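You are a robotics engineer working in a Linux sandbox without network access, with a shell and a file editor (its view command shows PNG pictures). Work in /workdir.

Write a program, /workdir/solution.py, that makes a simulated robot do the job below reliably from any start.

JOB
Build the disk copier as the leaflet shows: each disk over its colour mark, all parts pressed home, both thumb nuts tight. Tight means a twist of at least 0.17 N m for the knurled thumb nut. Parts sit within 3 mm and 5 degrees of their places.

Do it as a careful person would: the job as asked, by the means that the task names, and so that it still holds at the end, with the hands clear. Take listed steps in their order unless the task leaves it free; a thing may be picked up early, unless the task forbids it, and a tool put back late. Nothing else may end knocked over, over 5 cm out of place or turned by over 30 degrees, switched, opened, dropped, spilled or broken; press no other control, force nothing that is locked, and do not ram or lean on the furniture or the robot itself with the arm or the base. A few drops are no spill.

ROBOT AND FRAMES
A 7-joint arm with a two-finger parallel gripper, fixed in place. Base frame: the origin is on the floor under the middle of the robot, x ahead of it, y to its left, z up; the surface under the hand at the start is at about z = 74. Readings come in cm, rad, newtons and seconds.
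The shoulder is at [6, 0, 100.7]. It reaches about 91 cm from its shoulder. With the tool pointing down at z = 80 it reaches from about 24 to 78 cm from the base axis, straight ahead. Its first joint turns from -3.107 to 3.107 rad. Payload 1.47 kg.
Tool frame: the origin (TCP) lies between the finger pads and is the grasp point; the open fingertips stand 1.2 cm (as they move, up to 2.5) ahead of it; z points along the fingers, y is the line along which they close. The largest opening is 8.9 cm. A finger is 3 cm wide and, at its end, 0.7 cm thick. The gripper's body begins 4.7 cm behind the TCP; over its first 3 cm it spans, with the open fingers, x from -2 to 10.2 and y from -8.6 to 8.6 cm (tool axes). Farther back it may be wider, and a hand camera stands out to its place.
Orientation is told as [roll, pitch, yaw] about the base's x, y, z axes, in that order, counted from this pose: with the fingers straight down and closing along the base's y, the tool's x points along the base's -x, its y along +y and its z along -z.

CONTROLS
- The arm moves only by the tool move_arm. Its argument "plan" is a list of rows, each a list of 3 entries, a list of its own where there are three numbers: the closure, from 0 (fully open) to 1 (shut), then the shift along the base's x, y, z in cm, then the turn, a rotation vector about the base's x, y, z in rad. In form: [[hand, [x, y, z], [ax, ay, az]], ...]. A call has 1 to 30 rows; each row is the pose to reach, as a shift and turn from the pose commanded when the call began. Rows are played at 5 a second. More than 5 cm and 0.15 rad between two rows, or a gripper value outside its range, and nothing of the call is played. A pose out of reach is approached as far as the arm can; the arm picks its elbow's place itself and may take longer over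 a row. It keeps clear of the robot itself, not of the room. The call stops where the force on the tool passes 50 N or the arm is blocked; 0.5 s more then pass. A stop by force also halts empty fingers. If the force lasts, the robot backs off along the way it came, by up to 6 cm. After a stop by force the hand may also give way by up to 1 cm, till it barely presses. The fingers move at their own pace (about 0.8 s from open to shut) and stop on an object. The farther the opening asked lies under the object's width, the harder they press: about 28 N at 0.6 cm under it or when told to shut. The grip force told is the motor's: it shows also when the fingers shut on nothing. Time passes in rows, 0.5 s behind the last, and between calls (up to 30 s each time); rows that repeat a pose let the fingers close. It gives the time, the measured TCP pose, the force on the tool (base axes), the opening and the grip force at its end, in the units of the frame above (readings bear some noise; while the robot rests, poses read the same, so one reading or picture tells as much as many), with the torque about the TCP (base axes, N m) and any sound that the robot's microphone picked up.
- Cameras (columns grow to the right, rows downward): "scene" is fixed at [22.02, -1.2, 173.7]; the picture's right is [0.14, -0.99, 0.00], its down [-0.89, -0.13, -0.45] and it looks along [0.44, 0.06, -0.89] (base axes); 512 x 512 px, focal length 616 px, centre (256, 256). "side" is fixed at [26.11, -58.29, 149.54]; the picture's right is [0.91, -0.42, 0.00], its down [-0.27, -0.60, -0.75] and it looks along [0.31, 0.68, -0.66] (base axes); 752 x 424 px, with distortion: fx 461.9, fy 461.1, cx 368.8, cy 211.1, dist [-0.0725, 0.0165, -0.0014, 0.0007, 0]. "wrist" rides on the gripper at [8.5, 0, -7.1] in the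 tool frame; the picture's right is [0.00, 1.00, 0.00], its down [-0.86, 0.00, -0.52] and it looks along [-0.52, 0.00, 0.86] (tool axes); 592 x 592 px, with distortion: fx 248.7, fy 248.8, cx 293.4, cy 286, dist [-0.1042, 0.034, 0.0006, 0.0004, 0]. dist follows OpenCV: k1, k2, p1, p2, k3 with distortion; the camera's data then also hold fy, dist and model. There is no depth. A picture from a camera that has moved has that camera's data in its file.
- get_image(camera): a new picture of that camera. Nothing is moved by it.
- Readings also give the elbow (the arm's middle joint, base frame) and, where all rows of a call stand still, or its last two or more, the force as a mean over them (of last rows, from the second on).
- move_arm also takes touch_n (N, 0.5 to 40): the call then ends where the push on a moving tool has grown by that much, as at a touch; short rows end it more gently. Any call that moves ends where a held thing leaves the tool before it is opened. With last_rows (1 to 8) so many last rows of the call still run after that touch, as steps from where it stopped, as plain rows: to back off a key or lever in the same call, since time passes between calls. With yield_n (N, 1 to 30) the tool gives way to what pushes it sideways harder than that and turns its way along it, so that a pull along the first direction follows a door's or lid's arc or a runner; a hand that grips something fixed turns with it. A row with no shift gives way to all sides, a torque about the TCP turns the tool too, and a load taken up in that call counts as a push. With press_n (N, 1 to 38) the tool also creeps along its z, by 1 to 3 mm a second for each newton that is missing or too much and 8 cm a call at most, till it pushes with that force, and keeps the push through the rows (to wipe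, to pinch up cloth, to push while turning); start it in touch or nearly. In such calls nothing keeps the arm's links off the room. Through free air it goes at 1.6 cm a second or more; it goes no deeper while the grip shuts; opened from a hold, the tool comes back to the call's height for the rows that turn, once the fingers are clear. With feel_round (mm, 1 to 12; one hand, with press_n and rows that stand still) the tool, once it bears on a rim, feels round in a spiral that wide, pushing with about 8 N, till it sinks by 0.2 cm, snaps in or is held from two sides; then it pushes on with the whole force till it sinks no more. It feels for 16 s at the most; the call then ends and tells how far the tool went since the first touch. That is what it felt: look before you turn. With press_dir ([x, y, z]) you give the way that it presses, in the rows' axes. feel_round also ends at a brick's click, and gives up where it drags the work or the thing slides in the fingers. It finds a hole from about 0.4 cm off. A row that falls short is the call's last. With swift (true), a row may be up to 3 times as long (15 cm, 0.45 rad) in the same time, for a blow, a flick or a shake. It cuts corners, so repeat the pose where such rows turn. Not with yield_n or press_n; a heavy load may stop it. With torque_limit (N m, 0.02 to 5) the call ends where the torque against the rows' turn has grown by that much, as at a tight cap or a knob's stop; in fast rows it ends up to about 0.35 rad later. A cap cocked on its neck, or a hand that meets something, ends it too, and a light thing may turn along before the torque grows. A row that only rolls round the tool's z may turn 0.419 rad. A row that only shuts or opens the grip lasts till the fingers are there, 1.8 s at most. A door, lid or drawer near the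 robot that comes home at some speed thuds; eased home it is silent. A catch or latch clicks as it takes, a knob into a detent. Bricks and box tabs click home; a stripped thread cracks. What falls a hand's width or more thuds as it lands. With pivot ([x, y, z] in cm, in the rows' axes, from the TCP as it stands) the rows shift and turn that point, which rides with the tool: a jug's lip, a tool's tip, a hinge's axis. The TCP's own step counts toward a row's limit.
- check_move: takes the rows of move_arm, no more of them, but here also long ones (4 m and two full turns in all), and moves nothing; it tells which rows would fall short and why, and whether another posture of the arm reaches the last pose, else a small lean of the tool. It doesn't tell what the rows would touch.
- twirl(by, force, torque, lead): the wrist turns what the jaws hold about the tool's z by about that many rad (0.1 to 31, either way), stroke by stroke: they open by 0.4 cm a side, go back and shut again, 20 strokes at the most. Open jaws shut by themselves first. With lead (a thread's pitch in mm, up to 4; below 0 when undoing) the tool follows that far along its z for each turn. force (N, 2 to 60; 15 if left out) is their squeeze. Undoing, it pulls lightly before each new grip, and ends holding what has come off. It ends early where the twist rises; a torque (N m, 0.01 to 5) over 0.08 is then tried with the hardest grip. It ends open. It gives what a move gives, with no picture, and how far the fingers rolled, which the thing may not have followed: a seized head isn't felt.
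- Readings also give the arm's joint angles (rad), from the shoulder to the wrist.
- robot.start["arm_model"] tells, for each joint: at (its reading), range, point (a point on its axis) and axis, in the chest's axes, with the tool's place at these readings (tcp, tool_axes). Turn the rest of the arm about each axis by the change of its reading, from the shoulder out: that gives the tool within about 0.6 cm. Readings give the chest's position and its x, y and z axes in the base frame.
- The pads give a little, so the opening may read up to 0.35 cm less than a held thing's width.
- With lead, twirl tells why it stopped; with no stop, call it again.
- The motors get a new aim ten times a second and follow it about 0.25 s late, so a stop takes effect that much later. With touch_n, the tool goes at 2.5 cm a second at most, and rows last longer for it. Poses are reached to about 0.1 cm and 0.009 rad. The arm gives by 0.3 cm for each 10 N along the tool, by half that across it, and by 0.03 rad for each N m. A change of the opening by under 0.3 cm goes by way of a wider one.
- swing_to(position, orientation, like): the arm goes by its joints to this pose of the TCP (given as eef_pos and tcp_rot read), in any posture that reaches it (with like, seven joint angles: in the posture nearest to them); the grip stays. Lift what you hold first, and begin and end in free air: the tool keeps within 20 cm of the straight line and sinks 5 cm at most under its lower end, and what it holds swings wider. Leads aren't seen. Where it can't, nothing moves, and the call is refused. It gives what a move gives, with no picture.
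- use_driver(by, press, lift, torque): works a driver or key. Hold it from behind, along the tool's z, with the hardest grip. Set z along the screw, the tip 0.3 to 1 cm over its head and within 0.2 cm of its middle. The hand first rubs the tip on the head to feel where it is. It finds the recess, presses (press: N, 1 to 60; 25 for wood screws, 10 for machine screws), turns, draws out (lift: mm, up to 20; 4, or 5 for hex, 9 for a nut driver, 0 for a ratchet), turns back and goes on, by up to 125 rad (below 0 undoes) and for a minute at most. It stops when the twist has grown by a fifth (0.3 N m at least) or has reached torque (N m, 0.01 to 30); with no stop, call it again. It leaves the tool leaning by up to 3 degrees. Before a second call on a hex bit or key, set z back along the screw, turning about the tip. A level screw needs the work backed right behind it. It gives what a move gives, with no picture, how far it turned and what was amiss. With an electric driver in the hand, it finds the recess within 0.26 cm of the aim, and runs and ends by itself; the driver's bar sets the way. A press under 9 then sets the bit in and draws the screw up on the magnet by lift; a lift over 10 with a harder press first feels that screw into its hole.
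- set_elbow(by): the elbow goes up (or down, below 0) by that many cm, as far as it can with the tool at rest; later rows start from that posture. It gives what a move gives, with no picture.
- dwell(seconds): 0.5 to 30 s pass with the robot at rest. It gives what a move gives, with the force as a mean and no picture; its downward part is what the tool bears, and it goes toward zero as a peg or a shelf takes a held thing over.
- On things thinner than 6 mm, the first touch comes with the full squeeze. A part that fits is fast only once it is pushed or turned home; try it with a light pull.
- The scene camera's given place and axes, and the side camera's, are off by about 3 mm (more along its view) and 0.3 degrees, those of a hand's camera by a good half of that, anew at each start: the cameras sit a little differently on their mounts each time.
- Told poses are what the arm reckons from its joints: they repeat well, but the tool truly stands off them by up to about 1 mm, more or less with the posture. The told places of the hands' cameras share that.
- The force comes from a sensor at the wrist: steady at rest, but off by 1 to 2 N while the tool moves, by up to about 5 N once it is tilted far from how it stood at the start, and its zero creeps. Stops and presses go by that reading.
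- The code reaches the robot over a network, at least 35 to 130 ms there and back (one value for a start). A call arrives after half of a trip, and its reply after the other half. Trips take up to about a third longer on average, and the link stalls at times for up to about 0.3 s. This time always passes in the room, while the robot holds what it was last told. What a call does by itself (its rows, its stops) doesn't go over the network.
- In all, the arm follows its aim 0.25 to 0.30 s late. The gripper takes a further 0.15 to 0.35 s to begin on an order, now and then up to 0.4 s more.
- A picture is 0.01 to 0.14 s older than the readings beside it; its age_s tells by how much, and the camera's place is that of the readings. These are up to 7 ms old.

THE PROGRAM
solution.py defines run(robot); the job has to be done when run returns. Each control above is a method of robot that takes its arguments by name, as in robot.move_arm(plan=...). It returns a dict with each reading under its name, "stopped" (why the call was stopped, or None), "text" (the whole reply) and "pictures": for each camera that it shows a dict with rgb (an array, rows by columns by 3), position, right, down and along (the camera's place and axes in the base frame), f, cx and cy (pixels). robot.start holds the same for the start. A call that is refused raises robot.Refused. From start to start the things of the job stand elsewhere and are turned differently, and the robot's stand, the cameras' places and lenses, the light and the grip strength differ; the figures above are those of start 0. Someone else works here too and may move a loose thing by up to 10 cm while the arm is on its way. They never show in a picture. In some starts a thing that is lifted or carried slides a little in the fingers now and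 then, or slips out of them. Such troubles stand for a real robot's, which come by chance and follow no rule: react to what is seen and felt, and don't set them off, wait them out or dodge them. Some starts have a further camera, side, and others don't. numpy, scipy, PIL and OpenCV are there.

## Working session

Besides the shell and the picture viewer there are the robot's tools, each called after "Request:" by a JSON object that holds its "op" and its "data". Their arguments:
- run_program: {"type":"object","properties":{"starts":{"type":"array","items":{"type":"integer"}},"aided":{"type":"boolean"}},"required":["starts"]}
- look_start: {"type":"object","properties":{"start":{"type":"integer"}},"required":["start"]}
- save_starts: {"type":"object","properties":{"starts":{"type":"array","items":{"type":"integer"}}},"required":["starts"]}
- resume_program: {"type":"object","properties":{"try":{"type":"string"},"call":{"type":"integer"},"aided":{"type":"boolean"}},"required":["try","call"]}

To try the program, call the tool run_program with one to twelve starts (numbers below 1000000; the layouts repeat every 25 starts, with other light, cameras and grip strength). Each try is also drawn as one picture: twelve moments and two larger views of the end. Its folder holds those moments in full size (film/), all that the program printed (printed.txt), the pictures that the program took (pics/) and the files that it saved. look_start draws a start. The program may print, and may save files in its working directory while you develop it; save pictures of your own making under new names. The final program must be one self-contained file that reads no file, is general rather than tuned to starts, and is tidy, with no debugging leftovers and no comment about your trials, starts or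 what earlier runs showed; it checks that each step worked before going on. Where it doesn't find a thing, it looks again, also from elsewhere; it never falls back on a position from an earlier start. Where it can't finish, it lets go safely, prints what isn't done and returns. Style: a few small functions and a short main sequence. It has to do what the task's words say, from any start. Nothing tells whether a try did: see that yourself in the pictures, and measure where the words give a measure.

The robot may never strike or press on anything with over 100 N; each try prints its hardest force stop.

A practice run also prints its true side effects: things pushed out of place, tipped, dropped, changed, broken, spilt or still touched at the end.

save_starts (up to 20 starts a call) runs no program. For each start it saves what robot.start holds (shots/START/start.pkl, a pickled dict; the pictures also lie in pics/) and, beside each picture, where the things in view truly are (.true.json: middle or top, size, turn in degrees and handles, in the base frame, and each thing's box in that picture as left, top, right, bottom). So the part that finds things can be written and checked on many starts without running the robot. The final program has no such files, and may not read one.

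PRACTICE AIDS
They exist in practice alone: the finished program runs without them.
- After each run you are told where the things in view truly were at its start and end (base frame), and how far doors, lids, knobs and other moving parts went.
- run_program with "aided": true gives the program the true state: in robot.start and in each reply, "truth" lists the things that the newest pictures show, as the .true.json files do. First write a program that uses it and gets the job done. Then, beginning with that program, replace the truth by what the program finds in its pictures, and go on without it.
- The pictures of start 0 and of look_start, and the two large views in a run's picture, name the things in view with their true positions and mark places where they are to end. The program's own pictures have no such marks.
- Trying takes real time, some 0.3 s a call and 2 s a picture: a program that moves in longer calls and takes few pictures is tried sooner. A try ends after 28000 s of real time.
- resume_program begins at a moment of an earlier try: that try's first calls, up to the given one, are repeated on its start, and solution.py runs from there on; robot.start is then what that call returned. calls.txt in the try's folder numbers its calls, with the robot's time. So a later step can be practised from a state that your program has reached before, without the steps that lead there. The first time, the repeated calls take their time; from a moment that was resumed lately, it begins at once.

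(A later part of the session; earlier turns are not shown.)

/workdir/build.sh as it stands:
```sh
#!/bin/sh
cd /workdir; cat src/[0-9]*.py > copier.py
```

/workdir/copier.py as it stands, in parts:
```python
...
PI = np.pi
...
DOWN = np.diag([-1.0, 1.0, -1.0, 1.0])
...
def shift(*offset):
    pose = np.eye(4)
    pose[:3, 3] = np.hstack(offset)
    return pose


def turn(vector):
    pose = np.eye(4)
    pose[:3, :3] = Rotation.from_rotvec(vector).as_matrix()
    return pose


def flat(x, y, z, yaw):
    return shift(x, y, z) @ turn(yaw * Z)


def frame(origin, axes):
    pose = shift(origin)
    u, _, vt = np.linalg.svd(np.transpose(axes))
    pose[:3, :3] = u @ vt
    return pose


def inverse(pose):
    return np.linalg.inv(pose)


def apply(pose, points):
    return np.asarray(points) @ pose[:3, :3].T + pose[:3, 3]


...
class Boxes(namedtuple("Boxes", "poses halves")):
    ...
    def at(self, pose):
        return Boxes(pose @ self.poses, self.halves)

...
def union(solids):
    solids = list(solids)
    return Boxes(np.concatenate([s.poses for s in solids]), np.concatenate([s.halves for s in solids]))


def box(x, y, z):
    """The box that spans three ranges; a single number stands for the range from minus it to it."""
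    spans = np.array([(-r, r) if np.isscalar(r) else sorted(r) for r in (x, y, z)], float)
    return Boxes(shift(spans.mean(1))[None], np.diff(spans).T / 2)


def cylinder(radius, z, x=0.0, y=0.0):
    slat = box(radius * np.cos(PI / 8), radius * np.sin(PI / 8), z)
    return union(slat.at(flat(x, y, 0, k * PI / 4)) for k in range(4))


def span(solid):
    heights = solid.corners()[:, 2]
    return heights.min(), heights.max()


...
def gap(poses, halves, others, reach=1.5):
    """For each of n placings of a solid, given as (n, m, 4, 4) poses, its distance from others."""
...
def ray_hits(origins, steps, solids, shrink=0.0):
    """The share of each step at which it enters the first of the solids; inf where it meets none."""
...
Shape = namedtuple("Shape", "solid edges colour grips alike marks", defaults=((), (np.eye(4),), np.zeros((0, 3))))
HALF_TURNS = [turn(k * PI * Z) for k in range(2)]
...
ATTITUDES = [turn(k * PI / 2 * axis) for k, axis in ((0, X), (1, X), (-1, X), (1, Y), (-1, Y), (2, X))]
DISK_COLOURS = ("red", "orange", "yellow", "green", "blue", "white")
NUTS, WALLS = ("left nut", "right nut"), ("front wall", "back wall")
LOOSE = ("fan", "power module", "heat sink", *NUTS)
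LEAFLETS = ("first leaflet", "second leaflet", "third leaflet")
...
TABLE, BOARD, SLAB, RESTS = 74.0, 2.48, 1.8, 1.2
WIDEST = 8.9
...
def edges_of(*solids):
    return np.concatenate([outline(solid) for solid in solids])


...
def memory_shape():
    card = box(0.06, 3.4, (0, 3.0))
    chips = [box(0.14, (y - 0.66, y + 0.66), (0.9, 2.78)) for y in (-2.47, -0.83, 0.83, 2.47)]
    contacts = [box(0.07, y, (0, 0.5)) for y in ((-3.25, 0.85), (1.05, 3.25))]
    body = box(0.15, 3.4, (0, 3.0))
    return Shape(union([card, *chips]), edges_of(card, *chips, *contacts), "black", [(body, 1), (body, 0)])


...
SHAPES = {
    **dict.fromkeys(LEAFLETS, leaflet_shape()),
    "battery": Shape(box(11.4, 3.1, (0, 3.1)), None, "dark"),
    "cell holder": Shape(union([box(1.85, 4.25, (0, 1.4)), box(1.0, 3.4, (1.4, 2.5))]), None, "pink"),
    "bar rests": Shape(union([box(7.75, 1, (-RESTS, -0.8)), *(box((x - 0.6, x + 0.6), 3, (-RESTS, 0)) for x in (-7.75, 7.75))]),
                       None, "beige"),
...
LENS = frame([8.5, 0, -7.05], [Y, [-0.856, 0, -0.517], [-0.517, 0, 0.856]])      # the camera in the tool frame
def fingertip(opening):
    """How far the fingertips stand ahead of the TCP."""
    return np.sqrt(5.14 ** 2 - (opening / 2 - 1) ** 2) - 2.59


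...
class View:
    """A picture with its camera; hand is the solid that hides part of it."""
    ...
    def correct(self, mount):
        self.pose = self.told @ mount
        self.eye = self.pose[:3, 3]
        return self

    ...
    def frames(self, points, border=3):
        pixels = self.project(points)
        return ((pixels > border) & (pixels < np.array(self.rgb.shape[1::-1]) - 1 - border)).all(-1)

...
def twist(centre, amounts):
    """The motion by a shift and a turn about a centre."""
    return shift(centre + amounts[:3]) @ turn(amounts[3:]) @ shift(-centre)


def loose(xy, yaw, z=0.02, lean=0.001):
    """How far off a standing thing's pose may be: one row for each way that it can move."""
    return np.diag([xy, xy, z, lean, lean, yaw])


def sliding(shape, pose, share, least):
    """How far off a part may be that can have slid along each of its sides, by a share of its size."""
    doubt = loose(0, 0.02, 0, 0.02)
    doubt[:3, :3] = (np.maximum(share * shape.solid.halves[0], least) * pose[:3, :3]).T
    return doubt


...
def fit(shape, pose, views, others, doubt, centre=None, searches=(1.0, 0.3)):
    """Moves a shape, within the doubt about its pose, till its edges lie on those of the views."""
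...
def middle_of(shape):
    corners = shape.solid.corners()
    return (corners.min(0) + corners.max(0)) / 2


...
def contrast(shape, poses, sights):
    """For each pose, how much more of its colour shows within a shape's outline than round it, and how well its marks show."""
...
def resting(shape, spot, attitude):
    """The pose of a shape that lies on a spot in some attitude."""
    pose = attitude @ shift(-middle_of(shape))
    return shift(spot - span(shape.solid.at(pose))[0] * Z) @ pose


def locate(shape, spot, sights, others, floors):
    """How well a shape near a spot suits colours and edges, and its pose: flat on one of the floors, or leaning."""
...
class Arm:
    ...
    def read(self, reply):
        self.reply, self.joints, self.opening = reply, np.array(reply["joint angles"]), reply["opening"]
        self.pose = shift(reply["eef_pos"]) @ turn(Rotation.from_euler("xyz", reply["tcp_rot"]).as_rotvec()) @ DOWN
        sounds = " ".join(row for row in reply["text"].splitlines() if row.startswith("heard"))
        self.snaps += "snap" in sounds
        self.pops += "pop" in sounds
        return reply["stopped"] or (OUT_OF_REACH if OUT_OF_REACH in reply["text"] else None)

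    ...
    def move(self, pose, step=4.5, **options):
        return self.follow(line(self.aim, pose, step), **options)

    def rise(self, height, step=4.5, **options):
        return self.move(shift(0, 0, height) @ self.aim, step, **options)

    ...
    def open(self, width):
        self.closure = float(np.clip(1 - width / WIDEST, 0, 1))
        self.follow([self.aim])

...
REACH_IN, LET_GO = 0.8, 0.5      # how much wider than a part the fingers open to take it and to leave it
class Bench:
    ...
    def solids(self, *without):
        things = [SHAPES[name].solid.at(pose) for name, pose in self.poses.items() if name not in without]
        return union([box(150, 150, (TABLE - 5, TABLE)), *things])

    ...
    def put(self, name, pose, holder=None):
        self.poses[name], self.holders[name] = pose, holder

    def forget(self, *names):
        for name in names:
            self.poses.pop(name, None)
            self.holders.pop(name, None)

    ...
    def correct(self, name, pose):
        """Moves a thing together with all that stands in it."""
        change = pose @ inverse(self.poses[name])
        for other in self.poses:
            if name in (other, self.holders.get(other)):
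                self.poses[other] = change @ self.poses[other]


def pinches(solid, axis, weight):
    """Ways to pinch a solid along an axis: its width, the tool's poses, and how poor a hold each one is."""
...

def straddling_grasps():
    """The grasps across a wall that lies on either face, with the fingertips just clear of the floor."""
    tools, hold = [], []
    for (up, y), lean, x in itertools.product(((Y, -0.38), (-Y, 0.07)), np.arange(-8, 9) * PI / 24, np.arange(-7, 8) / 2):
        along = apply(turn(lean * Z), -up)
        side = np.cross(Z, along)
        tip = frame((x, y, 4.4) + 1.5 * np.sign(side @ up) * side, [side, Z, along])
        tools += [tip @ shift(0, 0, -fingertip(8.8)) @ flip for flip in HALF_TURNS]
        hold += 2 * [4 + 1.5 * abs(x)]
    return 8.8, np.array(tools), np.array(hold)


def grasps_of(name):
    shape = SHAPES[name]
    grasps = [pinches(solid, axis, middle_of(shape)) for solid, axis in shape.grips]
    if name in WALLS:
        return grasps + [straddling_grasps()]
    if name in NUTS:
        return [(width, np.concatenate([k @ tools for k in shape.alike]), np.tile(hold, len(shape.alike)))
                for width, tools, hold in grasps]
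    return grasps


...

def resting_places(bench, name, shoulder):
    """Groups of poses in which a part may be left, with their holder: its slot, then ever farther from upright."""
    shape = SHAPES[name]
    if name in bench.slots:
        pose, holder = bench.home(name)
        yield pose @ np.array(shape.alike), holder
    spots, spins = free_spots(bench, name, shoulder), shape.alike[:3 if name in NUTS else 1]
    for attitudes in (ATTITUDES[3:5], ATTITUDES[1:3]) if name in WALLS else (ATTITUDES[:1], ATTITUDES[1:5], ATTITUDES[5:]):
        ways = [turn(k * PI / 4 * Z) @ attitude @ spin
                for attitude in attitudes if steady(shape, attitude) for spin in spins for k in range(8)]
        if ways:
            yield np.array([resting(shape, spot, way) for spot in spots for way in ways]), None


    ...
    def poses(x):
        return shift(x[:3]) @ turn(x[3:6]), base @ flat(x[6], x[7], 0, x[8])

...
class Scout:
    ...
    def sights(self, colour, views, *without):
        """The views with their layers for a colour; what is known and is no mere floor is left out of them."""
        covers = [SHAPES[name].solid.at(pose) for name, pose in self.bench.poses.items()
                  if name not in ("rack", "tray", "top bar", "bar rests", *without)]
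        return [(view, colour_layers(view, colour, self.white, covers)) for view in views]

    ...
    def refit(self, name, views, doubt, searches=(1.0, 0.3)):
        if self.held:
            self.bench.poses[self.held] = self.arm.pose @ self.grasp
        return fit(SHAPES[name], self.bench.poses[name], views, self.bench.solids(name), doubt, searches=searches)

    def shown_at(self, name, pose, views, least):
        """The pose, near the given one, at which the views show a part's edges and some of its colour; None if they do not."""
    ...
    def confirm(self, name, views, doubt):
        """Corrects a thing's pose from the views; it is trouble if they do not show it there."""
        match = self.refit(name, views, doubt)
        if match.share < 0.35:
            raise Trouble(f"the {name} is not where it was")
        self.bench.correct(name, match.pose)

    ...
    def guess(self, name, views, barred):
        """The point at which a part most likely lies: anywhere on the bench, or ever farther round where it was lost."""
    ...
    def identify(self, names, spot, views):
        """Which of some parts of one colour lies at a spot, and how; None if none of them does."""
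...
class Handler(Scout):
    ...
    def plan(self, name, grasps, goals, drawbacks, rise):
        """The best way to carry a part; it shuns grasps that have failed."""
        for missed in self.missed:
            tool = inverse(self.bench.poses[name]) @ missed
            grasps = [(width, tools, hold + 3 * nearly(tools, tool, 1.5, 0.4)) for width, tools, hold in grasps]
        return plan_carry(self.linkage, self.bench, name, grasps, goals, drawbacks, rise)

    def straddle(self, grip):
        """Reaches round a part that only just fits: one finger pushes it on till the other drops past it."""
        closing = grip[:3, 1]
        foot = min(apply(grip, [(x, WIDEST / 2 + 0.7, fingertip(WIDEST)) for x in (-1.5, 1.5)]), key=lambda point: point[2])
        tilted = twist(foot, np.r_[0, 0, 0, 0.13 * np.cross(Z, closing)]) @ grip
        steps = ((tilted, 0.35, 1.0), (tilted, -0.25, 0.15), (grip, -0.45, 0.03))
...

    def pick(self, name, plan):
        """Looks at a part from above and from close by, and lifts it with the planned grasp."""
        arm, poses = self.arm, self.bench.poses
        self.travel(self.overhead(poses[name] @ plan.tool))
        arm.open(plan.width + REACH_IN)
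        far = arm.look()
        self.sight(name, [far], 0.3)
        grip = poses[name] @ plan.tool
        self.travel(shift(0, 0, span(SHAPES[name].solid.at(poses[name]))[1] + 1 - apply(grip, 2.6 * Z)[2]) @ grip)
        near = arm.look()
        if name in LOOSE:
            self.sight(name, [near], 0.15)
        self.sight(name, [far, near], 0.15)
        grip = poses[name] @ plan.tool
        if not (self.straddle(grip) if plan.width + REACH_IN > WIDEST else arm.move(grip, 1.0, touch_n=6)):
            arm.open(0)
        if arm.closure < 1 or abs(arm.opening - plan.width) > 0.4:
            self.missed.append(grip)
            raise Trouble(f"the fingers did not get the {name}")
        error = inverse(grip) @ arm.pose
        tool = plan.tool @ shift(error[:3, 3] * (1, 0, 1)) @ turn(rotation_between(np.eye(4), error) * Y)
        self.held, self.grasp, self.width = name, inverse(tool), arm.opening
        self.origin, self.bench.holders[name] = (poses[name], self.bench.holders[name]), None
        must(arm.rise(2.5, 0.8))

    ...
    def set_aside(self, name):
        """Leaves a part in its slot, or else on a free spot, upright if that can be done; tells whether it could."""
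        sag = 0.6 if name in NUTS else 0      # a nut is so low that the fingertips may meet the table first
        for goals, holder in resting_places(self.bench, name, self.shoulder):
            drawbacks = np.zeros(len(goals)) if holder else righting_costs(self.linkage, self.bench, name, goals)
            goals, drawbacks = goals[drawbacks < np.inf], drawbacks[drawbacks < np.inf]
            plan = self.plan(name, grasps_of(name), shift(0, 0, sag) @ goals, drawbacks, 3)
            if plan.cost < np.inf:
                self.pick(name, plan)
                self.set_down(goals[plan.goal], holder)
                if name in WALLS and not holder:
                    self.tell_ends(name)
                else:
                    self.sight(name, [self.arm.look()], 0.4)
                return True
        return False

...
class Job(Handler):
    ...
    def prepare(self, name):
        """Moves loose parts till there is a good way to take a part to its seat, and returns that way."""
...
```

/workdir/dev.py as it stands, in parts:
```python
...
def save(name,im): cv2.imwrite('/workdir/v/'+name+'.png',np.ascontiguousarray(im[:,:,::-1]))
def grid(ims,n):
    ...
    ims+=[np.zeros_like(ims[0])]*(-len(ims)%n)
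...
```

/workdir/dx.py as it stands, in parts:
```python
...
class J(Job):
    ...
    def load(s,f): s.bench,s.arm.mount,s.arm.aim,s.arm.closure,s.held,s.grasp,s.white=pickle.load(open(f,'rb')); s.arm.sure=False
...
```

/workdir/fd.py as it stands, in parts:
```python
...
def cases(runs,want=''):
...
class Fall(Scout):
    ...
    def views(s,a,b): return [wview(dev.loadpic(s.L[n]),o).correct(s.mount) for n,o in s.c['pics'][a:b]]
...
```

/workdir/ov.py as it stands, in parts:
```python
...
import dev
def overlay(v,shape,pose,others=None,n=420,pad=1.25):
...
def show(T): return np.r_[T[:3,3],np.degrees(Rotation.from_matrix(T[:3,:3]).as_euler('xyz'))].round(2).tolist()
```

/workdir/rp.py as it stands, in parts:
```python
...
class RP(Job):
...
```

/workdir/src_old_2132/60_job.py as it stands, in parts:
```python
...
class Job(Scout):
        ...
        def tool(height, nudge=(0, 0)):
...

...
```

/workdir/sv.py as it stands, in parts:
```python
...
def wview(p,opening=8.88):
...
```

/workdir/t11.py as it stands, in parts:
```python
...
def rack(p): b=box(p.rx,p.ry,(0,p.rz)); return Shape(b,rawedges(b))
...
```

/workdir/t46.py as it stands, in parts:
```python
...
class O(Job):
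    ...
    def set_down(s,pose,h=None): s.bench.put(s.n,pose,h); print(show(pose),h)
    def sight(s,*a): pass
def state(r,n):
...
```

View /workdir/v/a.png

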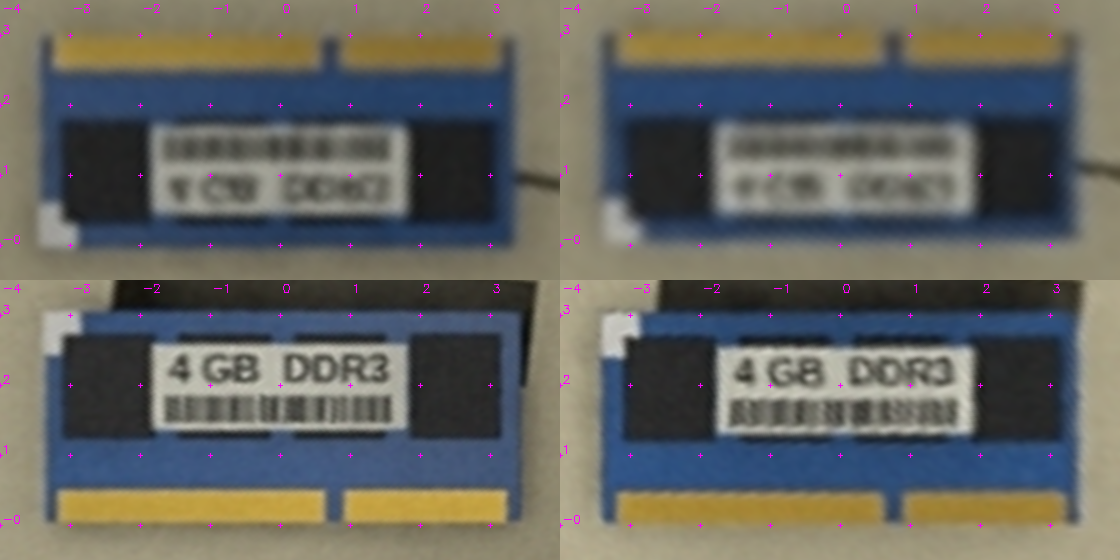

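```bash
cd /workdir && cp -r src src_old_1245 && python - <<'E'
import re
def sub(f,a,b):
    s=open(f).read(); assert s.count(a)==1,(f,a,s.count(a)); open(f,'w').write(s.replace(a,b))
P='src/20_parts.py'
sub(P,'''    card = box(0.06, 3.4, (0, 3.0))
    chips = [box(0.14, (y - 0.66, y + 0.66), (0.9, 2.78)) for y in (-2.47, -0.83, 0.83, 2.47)]
    contacts = [box(0.07, y, (0, 0.5)) for y in ((-3.25, 0.85), (1.05, 3.25))]
    body = box(0.15, 3.4, (0, 3.0))
    return Shape(union([card, *chips]), edges_of(card, *chips, *contacts), "black", [(body, 1), (body, 0)])
''','''    card, body, label = box(0.06, 3.4, (0, 3.0)), box(0.15, 3.4, (0, 3.0)), box((0, 0.15), 1.83, (1.33, 2.57))
    chips = [box((-0.14, 0.14 * (abs(y) > 1)), (y - 0.65, y + 0.65), (1.2, 2.7)) for y in (-2.47, -0.83, 0.83, 2.47)]
    contacts = [box(0.07, y, (0, 0.45)) for y in ((-3.2, 0.63), (0.9, 3.22))]
    return Shape(union([card, label, *chips]), edges_of(card, label, *chips, *contacts), "blue frame", [(body, 1), (body, 0)])
''')
sub(P,'''NUTS, WALLS = ("left nut", "right nut"), ("front wall", "back wall")
''','''NUTS, WALLS, CARDS = ("left nut", "right nut"), ("front wall", "back wall"), ("outer memory", "inner memory")
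''')
P='src/50_plan.py'
s=open(P).read(); a=s.index('def straddling_grasps'); b=s.index('    if name in NUTS:\n        return [(width')
s=s[:a]+'''def skimming_grasps(plate, thin, axis):
    """The grasps along an axis of a plate that lies on either face, with a corner of each fingertip just clear of the floor."""
    half, closing, tools, hold = plate.halves[0], np.eye(3)[axis], [], []
    for face, lean, share in itertools.product((1, -1), np.arange(-8, 9) * PI / 24, np.linspace(-0.8, 0.8, 15)):
        up = face * np.eye(3)[thin]
        along, offset = apply(turn(lean * closing), -up), share * half * np.cross(closing, up)
        side, corner = np.cross(closing, along), plate.poses[0, :3, 3] + offset + (0.13 - half[thin]) * up
        tip = frame(corner + 1.5 * np.sign(side @ up) * side, [side, closing, along])
        tools += [tip @ shift(0, 0, -fingertip(2 * half[axis])) @ flip for flip in HALF_TURNS]
        hold += 2 * [4 + 1.5 * np.linalg.norm(offset)]
    return 2 * half[axis], np.array(tools), np.array(hold)


def grasps_of(name, pose):
    shape = SHAPES[name]
    grasps, body = [pinches(solid, axis, middle_of(shape)) for solid, axis in shape.grips], shape.grips[0][0]
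    if name in WALLS:
        return grasps + [skimming_grasps(body, 1, 2)]
    if body.halves[0, 0] < 0.5 and name not in NUTS and abs(pose[2, 0]) > 0.8:
        return grasps + [skimming_grasps(body, 0, 1)]
'''+s[b:]
open(P,'w').write(s)
sub(P,'''def resting_places(bench, name, shoulder):
    """Groups of poses in which a part may be left, with their holder: its slot, then ever farther from upright."""
    shape = SHAPES[name]
    if name in bench.slots:
''','''def propped(bench):
    """Poses in which a memory card stands on the table and leans on a side of the tray or the rack."""
    sides = [flat(0, 0, 0, angle) @ shift(-7.34, y, 0) for angle in (0, PI) for y in (-9, -4.5, 0, 4.5, 9)]
    sides += [flat(0, 0, 0, angle) @ shift(-13.45, y, 0) for angle in (PI / 2, -PI / 2) for y in (-3, 3)]
    return np.array([bench.poses[slab] @ side @ shift(-0.75, 0, 0.02) @ turn(0.3 * Y) @ half
                     for slab in ("tray", "rack") for side in sides for half in HALF_TURNS])


def resting_places(bench, name, shoulder):
    """Groups of poses in which a part may be left, with their holder: its slot, then ever farther from upright."""
    shape = SHAPES[name]
    if name in CARDS:      # their slots are too tight to find
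        yield propped(bench), None
    elif name in bench.slots:
''')
P='src/60_job.py'
sub(P,'''    def pick(self, name, plan):''','''    def reach(self, name, grip, width):
        """Brings the open fingers round a part, for a very thin one down to the floor; tells whether they met something."""
        if width + REACH_IN > WIDEST:
            return self.straddle(grip)
        if np.ptp(span(SHAPES[name].solid.at(self.bench.poses[name]))) > 0.6:
            return self.arm.move(grip, 1.0, touch_n=6)
        self.arm.move(shift(0.2 * Z) @ grip, 1.0, touch_n=6)
        self.arm.rise(-0.8, 0.1, touch_n=3)
        return self.arm.rise(0.1)

    def pick(self, name, plan):''')
sub(P,'''        if not (self.straddle(grip) if plan.width + REACH_IN > WIDEST else arm.move(grip, 1.0, touch_n=6)):
''','''        if not self.reach(name, grip, plan.width):
''')
sub(P,'grasps_of(name), shift','grasps_of(name, self.bench.poses[name]), shift')
sub('src/70_main.py','grasps_of(name)','grasps_of(name, self.bench.poses[name])')
E
./build.sh; cat > t79.py <<'E'
from fd import *
import copier,time,sys
sh=SHAPES['inner memory']
C=[c for c in cases(THIN,'inner')]; out=[]
for c in C[int(sys.argv[1])::2]:
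    f=Fall(c); vs=f.views(0,22); p=c['T'][0]; others=f.bench.solids()
    l=sorted((np.linalg.norm(v.eye-p),k) for k,v in enumerate(vs) if v.frames(p[None],60)[0] and ray_hits(v.eye,(p-v.eye)[None],v.hand,-1.5)[0]>1)
    V=[vs[k] for d,k in l[:4]]; t=time.process_time(); S=f.sights(sh.colour,V)
    m,pose=locate(sh,p,S,others,[75.8]); print(c['run'],round(m,2),show(pose),(apply(pose,middle_of(sh))-p).round(2),round(time.process_time()-t))
    fl=[fit(sh,pose@twist(np.array([0,0,1.5]),np.r_[0,0,0,PI*a]),V,others,loose(.3,.05)) for a in (0*X,X,Y,Z)]
    print([(round(m.share,2),round(float(contrast(sh,m.pose[None],S)[0]),2)) for m in fl])
    out+=[overlay(v,sh,pose,others,n=300) for v in V[:2]]
dev.save('ab'[int(sys.argv[1])],dev.grid(out,4))
E
python t79.py 0 > a.out & python t79.py 1 > b.out; wait; cat a.out b.out; python -c "
import cv2,numpy as np; cv2.imwrite('v/a.png',np.vstack([cv2.imread('v/a.png'),cv2.imread('v/b.png')]))"
```

```text
024_start326 1.43 [69.34, -29.92, 75.97, -139.06, -89.72, 48.53] [ 0.06  0.08 -0.03] 23
[(0.73, 0.69), (0.59, 0.69), (0.55, 0.69), (0.65, 0.69)]
024_start343 1.66 [68.9, -22.75, 76.07, -27.51, -88.67, -53.89] [0.08 0.02 0.1 ] 21
[(0.86, 0.79), (0.68, 0.78), (0.66, 0.79), (0.77, 0.79)]
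024_start328 1.49 [67.94, -26.15, 75.9, -76.16, -89.9, -23.98] [ 0.    0.03 -0.1 ] 20
[(0.84, 0.63), (0.68, 0.68), (0.67, 0.68), (0.76, 0.6)]
024_start348 1.55 [67.33, -34.15, 75.92, 134.99, -89.43, 137.17] [-0.03 -0.05 -0.09] 23
[(0.86, 0.67), (0.69, 0.69), (0.65, 0.69), (0.77, 0.65)]
```

View /workdir/v/a.png

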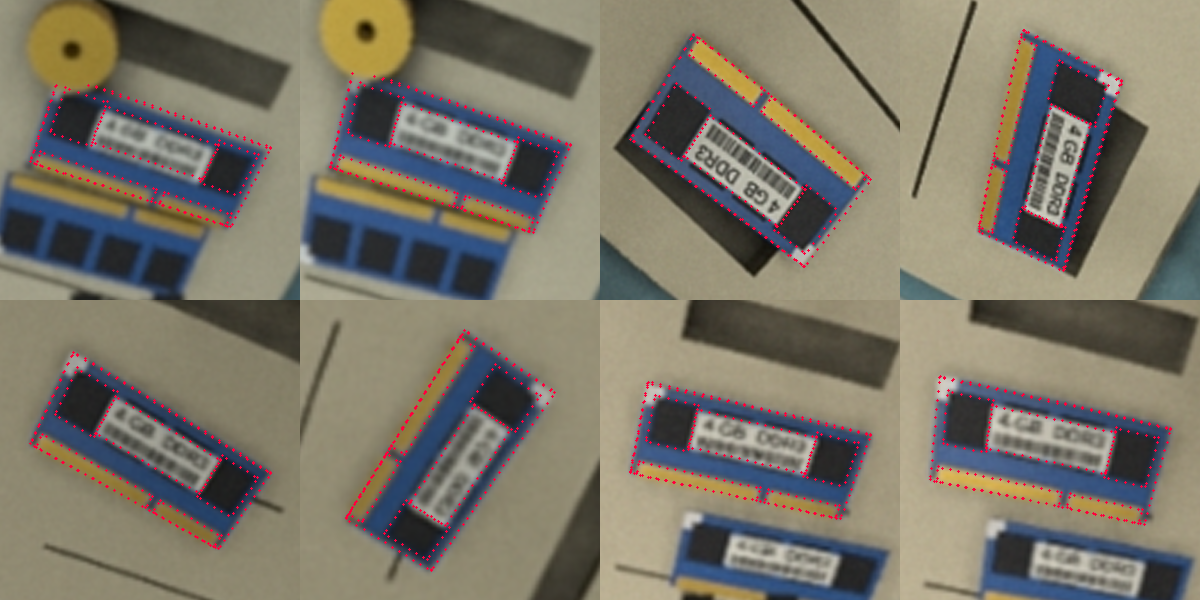

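```bash
cd /workdir && cat > ed.py <<'E'
def sub(f,a,b):
    f='/workdir/src/'+[x for x in __import__('os').listdir('/workdir/src') if x.startswith(str(f))][0]
    s=open(f).read(); assert s.count(a)==1,(f,a,s.count(a)); open(f,'w').write(s.replace(a,b))
E
python - <<'E'
from ed import sub
sub(20,'''    contacts = [box(0.07, y, (0, 0.45)) for y in ((-3.2, 0.63), (0.9, 3.22))]
    return Shape(union([card, label, *chips]), edges_of(card, label, *chips, *contacts), "blue frame", [(body, 1), (body, 0)])
''','''    prints = [box(0.07, y, (0, 0.45)) for y in ((-3.2, 0.63), (0.9, 3.22))] + [box(0.07, (-3.4, -2.88), (2.45, 3.0))]
    return Shape(union([card, label, *chips]), edges_of(card, label, *chips, *prints), "blue frame", [(body, 1), (body, 0)])
''')
sub(55,'''            return name, pose
''','''            depths = floors - span(SHAPES[name].solid.at(pose))[0]      # it cannot have sunk into its floor
            return name, shift(depths[depths < 0.25].max(initial=0) * Z) @ pose
''')
E
./build.sh; cat > t80.py <<'E'
from rp import *
from ov import overlay
r=RP('032_start818'); st=pickle.load(open('runs/032_start818/state_0.pkl','rb')); r.bench=b=st[0]; r.arm.mount=st[1]; r.white=st[6]
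W=lambda a,c:[wview(p,1.0).correct(st[1]) for p in r.P[a:c]]
for k in range(40,70):
    v=View(r.P[k]); print(k,show(v.told@inverse(LENS)@DOWN))
n='outer memory'; r.lost=shift(0,0,8)@b.poses[n]; views=W(int(sys.argv[1]),int(sys.argv[1])+10)
r.confirm('tray',views[:6],loose(.5,.03,.001))
print('standing',r.shown_at('inner memory',b.poses['inner memory'],views[6:],0.54) is not None, r.refit('inner memory',views[6:],loose(.1,.02)).share)
home=b.poses[n]; b.forget(n); print('empty slot',r.shown_at(n,home,views[6:],0.54) is not None, fit(SHAPES[n],home,views[6:],b.solids(),sliding(SHAPES[n],home,.1,(.15,.15,.4))).share)
spot=r.guess(n,views,[cylinder(24,(69,105))]); print(spot)
V=W(57,61); f=r.identify([n],spot,V); print(show(f[1]))
sh=SHAPES[n]; pose=f[1]
print([round(fit(sh,pose@twist(np.array([0,0,1.5]),np.r_[0,0,0,PI*a]),V,b.solids(),loose(.3,.05)).share,2) for a in (0*X,X,Y,Z)])
dev.save('a',dev.grid([overlay(v,sh,pose,n=300) for v in V],4))
E
cat > t81.py <<'E'
from t46 import *
rng=np.random.default_rng(int(sys.argv[1]))
def drop2(o,n,att,spread):
    b=o.bench; home=b.poses[n][:3,3]; obs=b.solids(n)
    for _ in range(3000):
        xy=home[:2]+rng.normal(size=2)*spread; A=turn(rng.uniform(-PI,PI)*Z)@ATTITUDES[att]
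        z=TABLE+30-ray_hits(np.r_[xy,TABLE+30][None],-Z,obs)[0]
        if z>TABLE+2: continue
        p=resting(SHAPES[n],np.r_[xy,z],A); s=SHAPES[n].solid.at(shift(0.05*Z)@p)
        if gap(s.poses[None],s.halves,obs)[0]>0: return p
for n in sys.argv[2].split(','):
  for r in sys.argv[3:]:
    for att in (3,4):
        o=state(r,n); o.undone=[]; p=drop2(o,n,att,4); o.bench.put(n,p); t0=time.time(); print(n,r,show(p))
        try: pl=o.prepare(n)[0]; print('   OK',round(pl.cost,1),pl.width,show(pl.tool@DOWN),round(time.time()-t0),flush=True)
        except Trouble as e: print('   FAIL',round(time.time()-t0),flush=True)
E
python t80.py 47 > a.out & timeout 500 python t81.py 0 "outer memory" 023_start326 023_start328 023_start343 023_start348 > b.out 2>&1; wait; cat a.out b.out
```

```text
40 [68.16, -12.06, 81.1, 0.13, 7.42, 73.64]
41 [47.75, -9.6, 94.94, -0.2, 7.5, -96.96]
42 [47.8, -9.57, 82.15, -0.24, 7.5, -96.96]
43 [61.52, 8.22, 94.1, -0.17, 7.25, -69.55]
44 [61.4, 8.24, 79.54, 0.05, 7.64, -69.58]
45 [48.59, -2.89, 95.03, 0.02, 7.64, 83.58]
46 [48.61, -2.92, 82.23, 0.19, 7.63, 83.19]
47 [68.1, -28.83, 94.27, -0.12, -22.41, 2.04]
48 [68.06, -28.75, 81.14, -0.13, -22.41, 2.04]
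49 [44.21, -2.53, 97.32, 0.06, -0.16, 44.17]
50 [65.62, 7.81, 97.37, -0.11, 0.11, -37.56]
51 [64.57, -20.58, 97.3, -0.01, 0.06, 25.57]
52 [69.03, -25.1, 94.72, -0.24, -14.28, -68.75]
53 [41.64, -36.9, 97.29, 0.1, -0.11, -0.12]
54 [44.07, -9.82, 97.3, -0.06, -0.1, -61.96]
55 [66.37, -29.76, 89.52, 0.07, 0.13, 21.2]
56 [69.0, -28.6, 89.94, 0.13, 14.28, 112.95]
57 [68.86, -28.76, 89.89, 0.12, 14.09, -160.92]
58 [67.98, -25.98, 89.57, -0.27, -0.12, -69.2]
59 [65.79, -13.91, 87.59, 0.07, 0.13, 35.12]
60 [70.61, -14.66, 87.64, 0.12, -0.07, 126.68]
61 [71.42, -10.14, 87.61, -0.05, -0.09, -147.12]
62 [66.65, -9.12, 87.64, -0.29, -0.0, -55.39]
63 [65.04, -8.81, 89.06, 0.38, 0.17, 39.72]
64 [69.85, -9.2, 89.14, 0.12, -0.06, 131.22]
65 [70.33, -4.6, 89.13, -0.16, -0.18, -142.61]
66 [65.49, -4.01, 89.11, 0.04, 0.25, -51.09]
67 [33.87, 4.07, 93.51, -0.13, 0.07, 59.0]
68 [38.57, 5.22, 93.44, 0.29, -0.03, 150.76]
69 [37.45, 9.79, 93.45, -0.0, -0.25, -123.26]
standing False 0.5368533977233431
empty slot False 0.40160540165051617
[ 71.133 -18.827  76.208]
[71.75, -16.96, 75.95, 143.8, 90.0, 45.79]
[0.78, 0.54, 0.59, 0.69]
outer memory 023_start326 [71.25, -34.16, 75.95, 165.25, 90.0, 0.0]
       right nut 5.3 [0.25, 0.43, 2.95, 0.0, 0.0, -120.0] -> [56.29, -32.51, 75.8, 0.0, 0.0, 60.0] None
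   FAIL 22
outer memory 023_start326 [68.43, -35.37, 75.94, 148.59, -90.0, 0.0]
       right nut 5.3 [0.25, 0.43, 2.95, 0.0, 0.0, -120.0] -> [56.29, -32.51, 75.8, 0.0, 0.0, 60.0] None
   FAIL 18
outer memory 023_start328 [73.06, -25.55, 75.95, -15.7, 90.0, 0.0]
       left nut 5.3 [0.5, 0.0, 2.95, 0.0, 0.0, -180.0] -> [64.38, 2.47, 74.0, 0.0, 0.0, 0.0] None
   FAIL 17
outer memory 023_start328 [62.73, -31.45, 75.94, -179.01, -90.0, 0.0]
       right nut 5.3 [0.43, 0.25, 2.95, 0.0, 0.0, -150.0] -> [64.38, 2.47, 74.0, 0.0, 0.0, 30.0] None
       fan 1.5 [-0.11, 0.0, 3.81, 0.0, -7.5, 0.0] -> [62.36, -11.53, 74.0, 0.0, 0.0, 135.0] None
   FAIL 24
outer memory 023_start343 [59.8, -31.13, 75.95, -82.68, 90.0, 0.0]
       outer memory 9.2 [-2.36, 0.0, 2.14, 0.0, -37.5, 0.0] -> [53.32, 30.73, 74.02, 0.04, 17.24, -89.94] None
       outer memory 6.7 [-0.53, 0.0, 4.09, 0.0, -22.5, 0.0] -> [57.92, -32.75, 74.02, -0.03, 17.21, 91.98] None
   OK 9.7 6.8 [-0.6, 0.0, 4.11, 0.0, 7.5, -180.0] 11
outer memory 023_start343 [67.81, -30.56, 75.94, 14.93, -90.0, 0.0]
       outer memory 9.2 [2.36, 0.0, 2.14, -0.0, -37.5, 180.0] -> [53.32, 30.73, 74.02, -0.04, -17.24, 90.06] None
       outer memory 6.6 [0.53, 0.0, 4.09, -0.0, -22.5, 180.0] -> [57.92, -32.75, 74.02, 0.03, -17.21, -88.02] None
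   OK 10.7 6.8 [0.74, 0.0, 4.28, 0.0, 7.5, -180.0] 11
outer memory 023_start348 [72.13, -41.8, 75.95, -52.99, 90.0, 0.0]
       right nut 11.6 [1.98, 0.0, 1.96, 0.0, 67.5, 0.0] -> [45.01, -19.87, 74.0, 0.0, 0.0, -105.0] None
   FAIL 15
outer memory 023_start348 [69.68, -37.54, 75.94, 179.0, -90.0, 0.0]
       right nut 11.6 [1.98, 0.0, 1.96, 0.0, 67.5, 0.0] -> [45.01, -19.87, 74.0, 0.0, 0.0, -105.0] None
   FAIL 16
```

View /workdir/v/a.png

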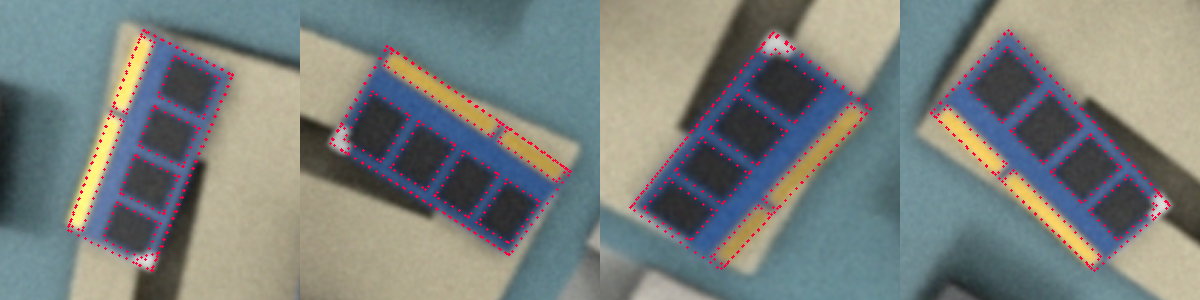

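```bash
cd /workdir && python - <<'E'
from ed import sub
sub(50,'shift(4.3 * Z) @ DOWN @ flip','shift(4.7 * Z) @ DOWN @ flip')
sub(70,'name not in WALLS and moves < 2','name not in WALLS and moves < (1 if name in CARDS else 2)')
E
./build.sh; sed -i 's/^    def sight(s,\*a): pass/    def sight(s,*a): pass\n    def tell_ends(s,*a): pass/' t46.py
timeout 500 python t81.py 0 "outer memory" 023_start326 023_start328 023_start343 023_start348 023_start335 > a.out 2>&1 & timeout 500 python t81.py 1 "dust filter" 023_start326 023_start328 023_start343 023_start348 023_start335 > b.out 2>&1; wait; cat a.out b.out
```

```text
outer memory 023_start326 [71.25, -34.16, 75.95, 165.25, 90.0, 0.0]
       right nut 5.3 [0.25, 0.43, 2.95, 0.0, 0.0, -120.0] -> [56.29, -32.51, 75.8, 0.0, 0.0, 60.0] None
   FAIL 22
outer memory 023_start326 [68.43, -35.37, 75.94, 148.59, -90.0, 0.0]
       outer memory 8.2 [2.26, 0.0, 2.44, 180.0, 75.0, 180.0] -> [57.36, -31.45, 75.94, 45.0, -90.0, 0.0] None
       outer memory 9.2 [2.36, 0.0, 2.14, -0.0, -37.5, 180.0] -> [53.39, 25.49, 74.03, -0.04, -17.29, 90.79] None
       outer memory 6.6 [0.53, 0.0, 4.09, -0.0, -22.5, 180.0] -> [57.89, 25.55, 74.03, -0.04, -17.29, 90.79] None
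       outer memory 6.6 [0.53, 0.0, 4.09, -0.0, -22.5, 180.0] -> [57.89, 25.55, 74.03, -0.04, -17.29, 90.79] None
       outer memory 6.6 [0.53, 0.0, 4.09, -0.0, -22.5, 180.0] -> [57.89, 25.55, 74.03, -0.04, -17.29, 90.79] None
       outer memory 6.6 [0.53, 0.0, 4.09, -0.0, -22.5, 180.0] -> [57.89, 25.55, 74.03, -0.04, -17.29, 90.79] None
   FAIL 45
outer memory 023_start328 [73.06, -25.55, 75.95, -15.7, 90.0, 0.0]
       outer memory 8.0 [-2.26, 0.0, 2.44, 180.0, -75.0, 180.0] -> [47.45, 7.43, 74.15, -135.0, 90.0, 0.0] None
       outer memory 9.2 [-2.36, 0.0, 2.14, 0.0, -37.5, 0.0] -> [53.25, -32.34, 74.02, -0.0, 17.2, 89.34] None
   OK 9.4 6.8 [-0.6, 0.0, 4.11, 0.0, 7.5, -180.0] 11
outer memory 023_start328 [62.73, -31.45, 75.94, -179.01, -90.0, 0.0]
       outer memory 7.4 [1.94, 0.0, 1.5, -0.0, 90.0, 0.0] -> [47.45, 7.43, 74.14, -45.0, -90.0, 0.0] None
       outer memory 9.2 [2.36, 0.0, 2.14, -0.0, -37.5, 180.0] -> [53.25, -32.34, 74.02, 0.0, -17.2, -90.66] None
   OK 10.5 6.8 [0.74, 0.0, 4.28, 0.0, 7.5, -180.0] 14
outer memory 023_start343 [59.8, -31.13, 75.95, -82.68, 90.0, 0.0]
       outer memory 9.2 [-2.36, 0.0, 2.14, 0.0, -37.5, 0.0] -> [53.32, 30.73, 74.02, 0.04, 17.24, -89.94] None
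       outer memory 6.7 [-0.53, 0.0, 4.09, 0.0, -22.5, 0.0] -> [57.92, -32.75, 74.02, -0.03, 17.21, 91.98] None
   OK 9.7 6.8 [-0.6, 0.0, 4.11, 0.0, 7.5, -180.0] 13
outer memory 023_start343 [67.81, -30.56, 75.94, 14.93, -90.0, 0.0]
       outer memory 9.2 [2.36, 0.0, 2.14, -0.0, -37.5, 180.0] -> [53.32, 30.73, 74.02, -0.04, -17.24, 90.06] None
       outer memory 6.6 [0.53, 0.0, 4.09, -0.0, -22.5, 180.0] -> [57.92, -32.75, 74.02, 0.03, -17.21, -88.02] None
   OK 10.7 6.8 [0.74, 0.0, 4.28, 0.0, 7.5, -180.0] 13
outer memory 023_start348 [72.13, -41.8, 75.95, -52.99, 90.0, 0.0]
       right nut 11.6 [1.98, 0.0, 1.96, 0.0, 67.5, 0.0] -> [45.01, -19.87, 74.0, 0.0, 0.0, -105.0] None
   FAIL 18
outer memory 023_start348 [69.68, -37.54, 75.94, 179.0, -90.0, 0.0]
       outer memory 9.2 [2.26, 0.0, 2.79, -180.0, -75.0, -0.0] -> [53.48, -37.74, 75.94, -135.0, -90.0, 0.0] None
       outer memory 9.8 [2.44, 0.0, 2.36, -0.0, -52.5, 180.0] -> [57.79, 20.66, 74.02, -0.02, -17.23, 89.96] None
       outer memory 6.6 [0.53, 0.0, 4.09, -0.0, -22.5, 180.0] -> [57.79, 20.66, 74.02, -0.02, -17.23, 89.96] None
       outer memory 6.6 [0.53, 0.0, 4.09, -0.0, -22.5, 180.0] -> [57.79, 20.66, 74.02, -0.02, -17.23, 89.96] None
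       outer memory 6.6 [0.53, 0.0, 4.09, -0.0, -22.5, 180.0] -> [57.79, 20.66, 74.02, -0.02, -17.23, 89.96] None
       outer memory 6.6 [0.53, 0.0, 4.09, -0.0, -22.5, 180.0] -> [57.79, 20.66, 74.02, -0.02, -17.23, 89.96] None
   FAIL 41
outer memory 023_start335 [59.61, -32.16, 75.95, -54.17, 90.0, 0.0]
       outer memory 9.1 [-2.36, 0.0, 2.14, 0.0, -37.5, 0.0] -> [62.29, 30.76, 74.03, 0.04, 17.24, -89.96] None
   OK 8.6 6.8 [-1.41, 0.0, 3.65, 0.0, -15.0, 0.0] 6
outer memory 023_start335 [59.14, -31.07, 75.94, -131.37, -90.0, 0.0]
       outer memory 9.2 [2.36, 0.0, 2.14, -0.0, -37.5, 180.0] -> [62.29, 30.76, 74.03, -0.04, -17.24, 90.04] None
       outer memory 6.9 [1.23, 0.0, 3.81, -0.0, -22.5, 180.0] -> [53.29, 30.75, 74.02, -0.04, -17.24, 90.04] None
       outer memory 6.6 [0.53, 0.0, 4.09, -0.0, -22.5, 180.0] -> [53.29, 30.75, 74.02, -0.04, -17.24, 90.04] None
       outer memory 6.6 [0.53, 0.0, 4.09, -0.0, -22.5, 180.0] -> [53.29, 30.75, 74.02, -0.04, -17.24, 90.04] None
       outer memory 6.6 [0.53, 0.0, 4.09, -0.0, -22.5, 180.0] -> [53.29, 30.75, 74.02, -0.04, -17.24, 90.04] None
       outer memory 6.6 [0.53, 0.0, 4.09, -0.0, -22.5, 180.0] -> [53.29, 30.75, 74.02, -0.04, -17.24, 90.04] None
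   FAIL 32
dust filter 023_start326 [45.65, 18.5, 76.03, -17.85, 90.0, 0.0]
       dust filter 7.0 [-2.01, 0.0, 3.09, 180.0, 90.0, 0.0] -> [65.07, -29.82, 76.03, 135.0, 90.0, 0.0] None
       dust filter 7.0 [-2.01, 0.0, 3.09, 0.0, -90.0, 0.0] -> [65.07, -29.82, 76.03, 135.0, 90.0, 0.0] None
       dust filter 7.0 [-2.01, 0.0, 3.09, 0.0, -90.0, 0.0] -> [65.07, -29.82, 76.03, 135.0, 90.0, 0.0] None
       dust filter 7.0 [-2.01, 0.0, 3.09, 0.0, -90.0, 0.0] -> [65.07, -29.82, 76.03, 135.0, 90.0, 0.0] None
       dust filter 7.0 [-2.01, 0.0, 3.09, 0.0, -90.0, 0.0] -> [65.07, -29.82, 76.03, 135.0, 90.0, 0.0] None
       dust filter 7.0 [-2.01, 0.0, 3.09, 0.0, -90.0, 0.0] -> [65.07, -29.82, 76.03, 135.0, 90.0, 0.0] None
   FAIL 47
dust filter 023_start326 [56.45, 18.41, 76.02, 13.73, -90.0, 0.0]
       dust filter 8.8 [2.01, 0.0, 3.44, 180.0, -90.0, 0.0] -> [65.07, -29.82, 76.03, 45.0, -90.0, 0.0] None
       dust filter 7.0 [2.01, 0.0, 3.09, -0.0, 90.0, 0.0] -> [65.07, -29.82, 76.03, 45.0, -90.0, 0.0] None
       dust filter 7.0 [2.01, 0.0, 3.09, -0.0, 90.0, 0.0] -> [65.07, -29.82, 76.03, 45.0, -90.0, 0.0] None
       dust filter 7.0 [2.01, 0.0, 3.09, -0.0, 90.0, 0.0] -> [65.07, -29.82, 76.03, 45.0, -90.0, 0.0] None
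       dust filter 7.0 [2.01, 0.0, 3.09, -0.0, 90.0, 0.0] -> [65.07, -29.82, 76.03, 45.0, -90.0, 0.0] None
       dust filter 7.0 [2.01, 0.0, 3.09, -0.0, 90.0, 0.0] -> [65.07, -29.82, 76.03, 45.0, -90.0, 0.0] None
   FAIL 44
dust filter 023_start328 [54.16, 25.88, 76.03, -173.07, 90.0, 0.0]
       dust filter 9.5 [-1.79, 0.0, 8.41, 0.0, 45.0, 180.0] -> [51.4, 21.18, 74.4, 0.01, 0.02, -179.36] rack
   OK 3.9 2.12 [0.0, 0.0, 8.87, 0.0, -7.5, 0.0] 7
dust filter 023_start328 [44.32, 14.62, 74.23, 14.84, -90.0, 0.0]
       dust filter 7.1 [2.01, 0.0, 3.09, 180.0, -90.0, 0.0] -> [49.14, 5.73, 74.23, -45.0, -90.0, 0.0] None
       dust filter 11.9 [2.25, 0.0, 4.52, -0.0, -30.0, 180.0] -> [51.4, 21.18, 74.4, 0.01, 0.02, -179.36] rack
   OK 3.9 2.12 [0.0, 0.0, 8.87, 0.0, -7.5, 0.0] 13
dust filter 023_start343 [53.46, 22.76, 76.02, -169.17, 90.0, 0.0]
       dust filter 9.2 [-1.61, 0.0, 8.59, 0.0, 45.0, 180.0] -> [51.33, 22.63, 74.39, -0.05, 0.04, -179.95] rack
   OK 4.0 2.12 [0.0, 0.0, 8.87, 0.0, -7.5, 0.0] 5
dust filter 023_start343 [49.66, 26.18, 76.02, 126.95, -90.0, 0.0]
       dust filter 9.1 [2.19, 0.0, 0.82, -0.0, -82.5, -180.0] -> [45.52, 9.86, 74.23, 135.0, -90.0, 0.0] None
       dust filter 7.0 [2.01, 0.0, 3.09, -0.0, 90.0, 0.0] -> [51.02, 4.36, 74.23, -45.0, -90.0, 0.0] None
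       dust filter 11.7 [2.25, 0.0, 4.52, -0.0, -30.0, 180.0] -> [51.33, 22.63, 74.39, -0.05, 0.04, -179.95] rack
   OK 4.0 2.12 [0.0, 0.0, 8.87, 0.0, -7.5, 0.0] 22
dust filter 023_start348 [50.97, 9.07, 76.03, -91.09, 90.0, 0.0]
   FAIL 8
dust filter 023_start348 [50.84, 18.51, 76.03, 65.98, -90.0, 0.0]
       dust filter 9.3 [2.48, 0.0, 2.85, -0.0, -60.0, 180.0] -> [45.41, -13.81, 74.23, -90.0, -90.0, 0.0] None
       dust filter 7.0 [2.01, 0.0, 3.09, 180.0, -90.0, 0.0] -> [45.41, -13.81, 74.23, -90.0, -90.0, 0.0] None
   OK 13.9 6.16 [2.37, 0.0, 4.91, -0.0, -37.5, 180.0] 21
dust filter 023_start335 [53.83, 15.71, 76.02, -108.85, 90.0, 0.0]
   FAIL 10
dust filter 023_start335 [46.9, 29.25, 76.02, 127.88, -90.0, 0.0]
       dust filter 7.0 [2.01, 0.0, 3.09, -0.0, 90.0, 0.0] -> [50.22, -10.99, 74.23, -135.0, -90.0, 0.0] None
       dust filter 12.3 [2.37, 0.0, 4.91, -0.0, -37.5, 180.0] -> [51.29, 22.66, 74.39, -0.05, 0.04, -179.97] rack
   OK 3.9 2.12 [0.0, 0.0, 8.87, 0.0, -7.5, 0.0] 16
```

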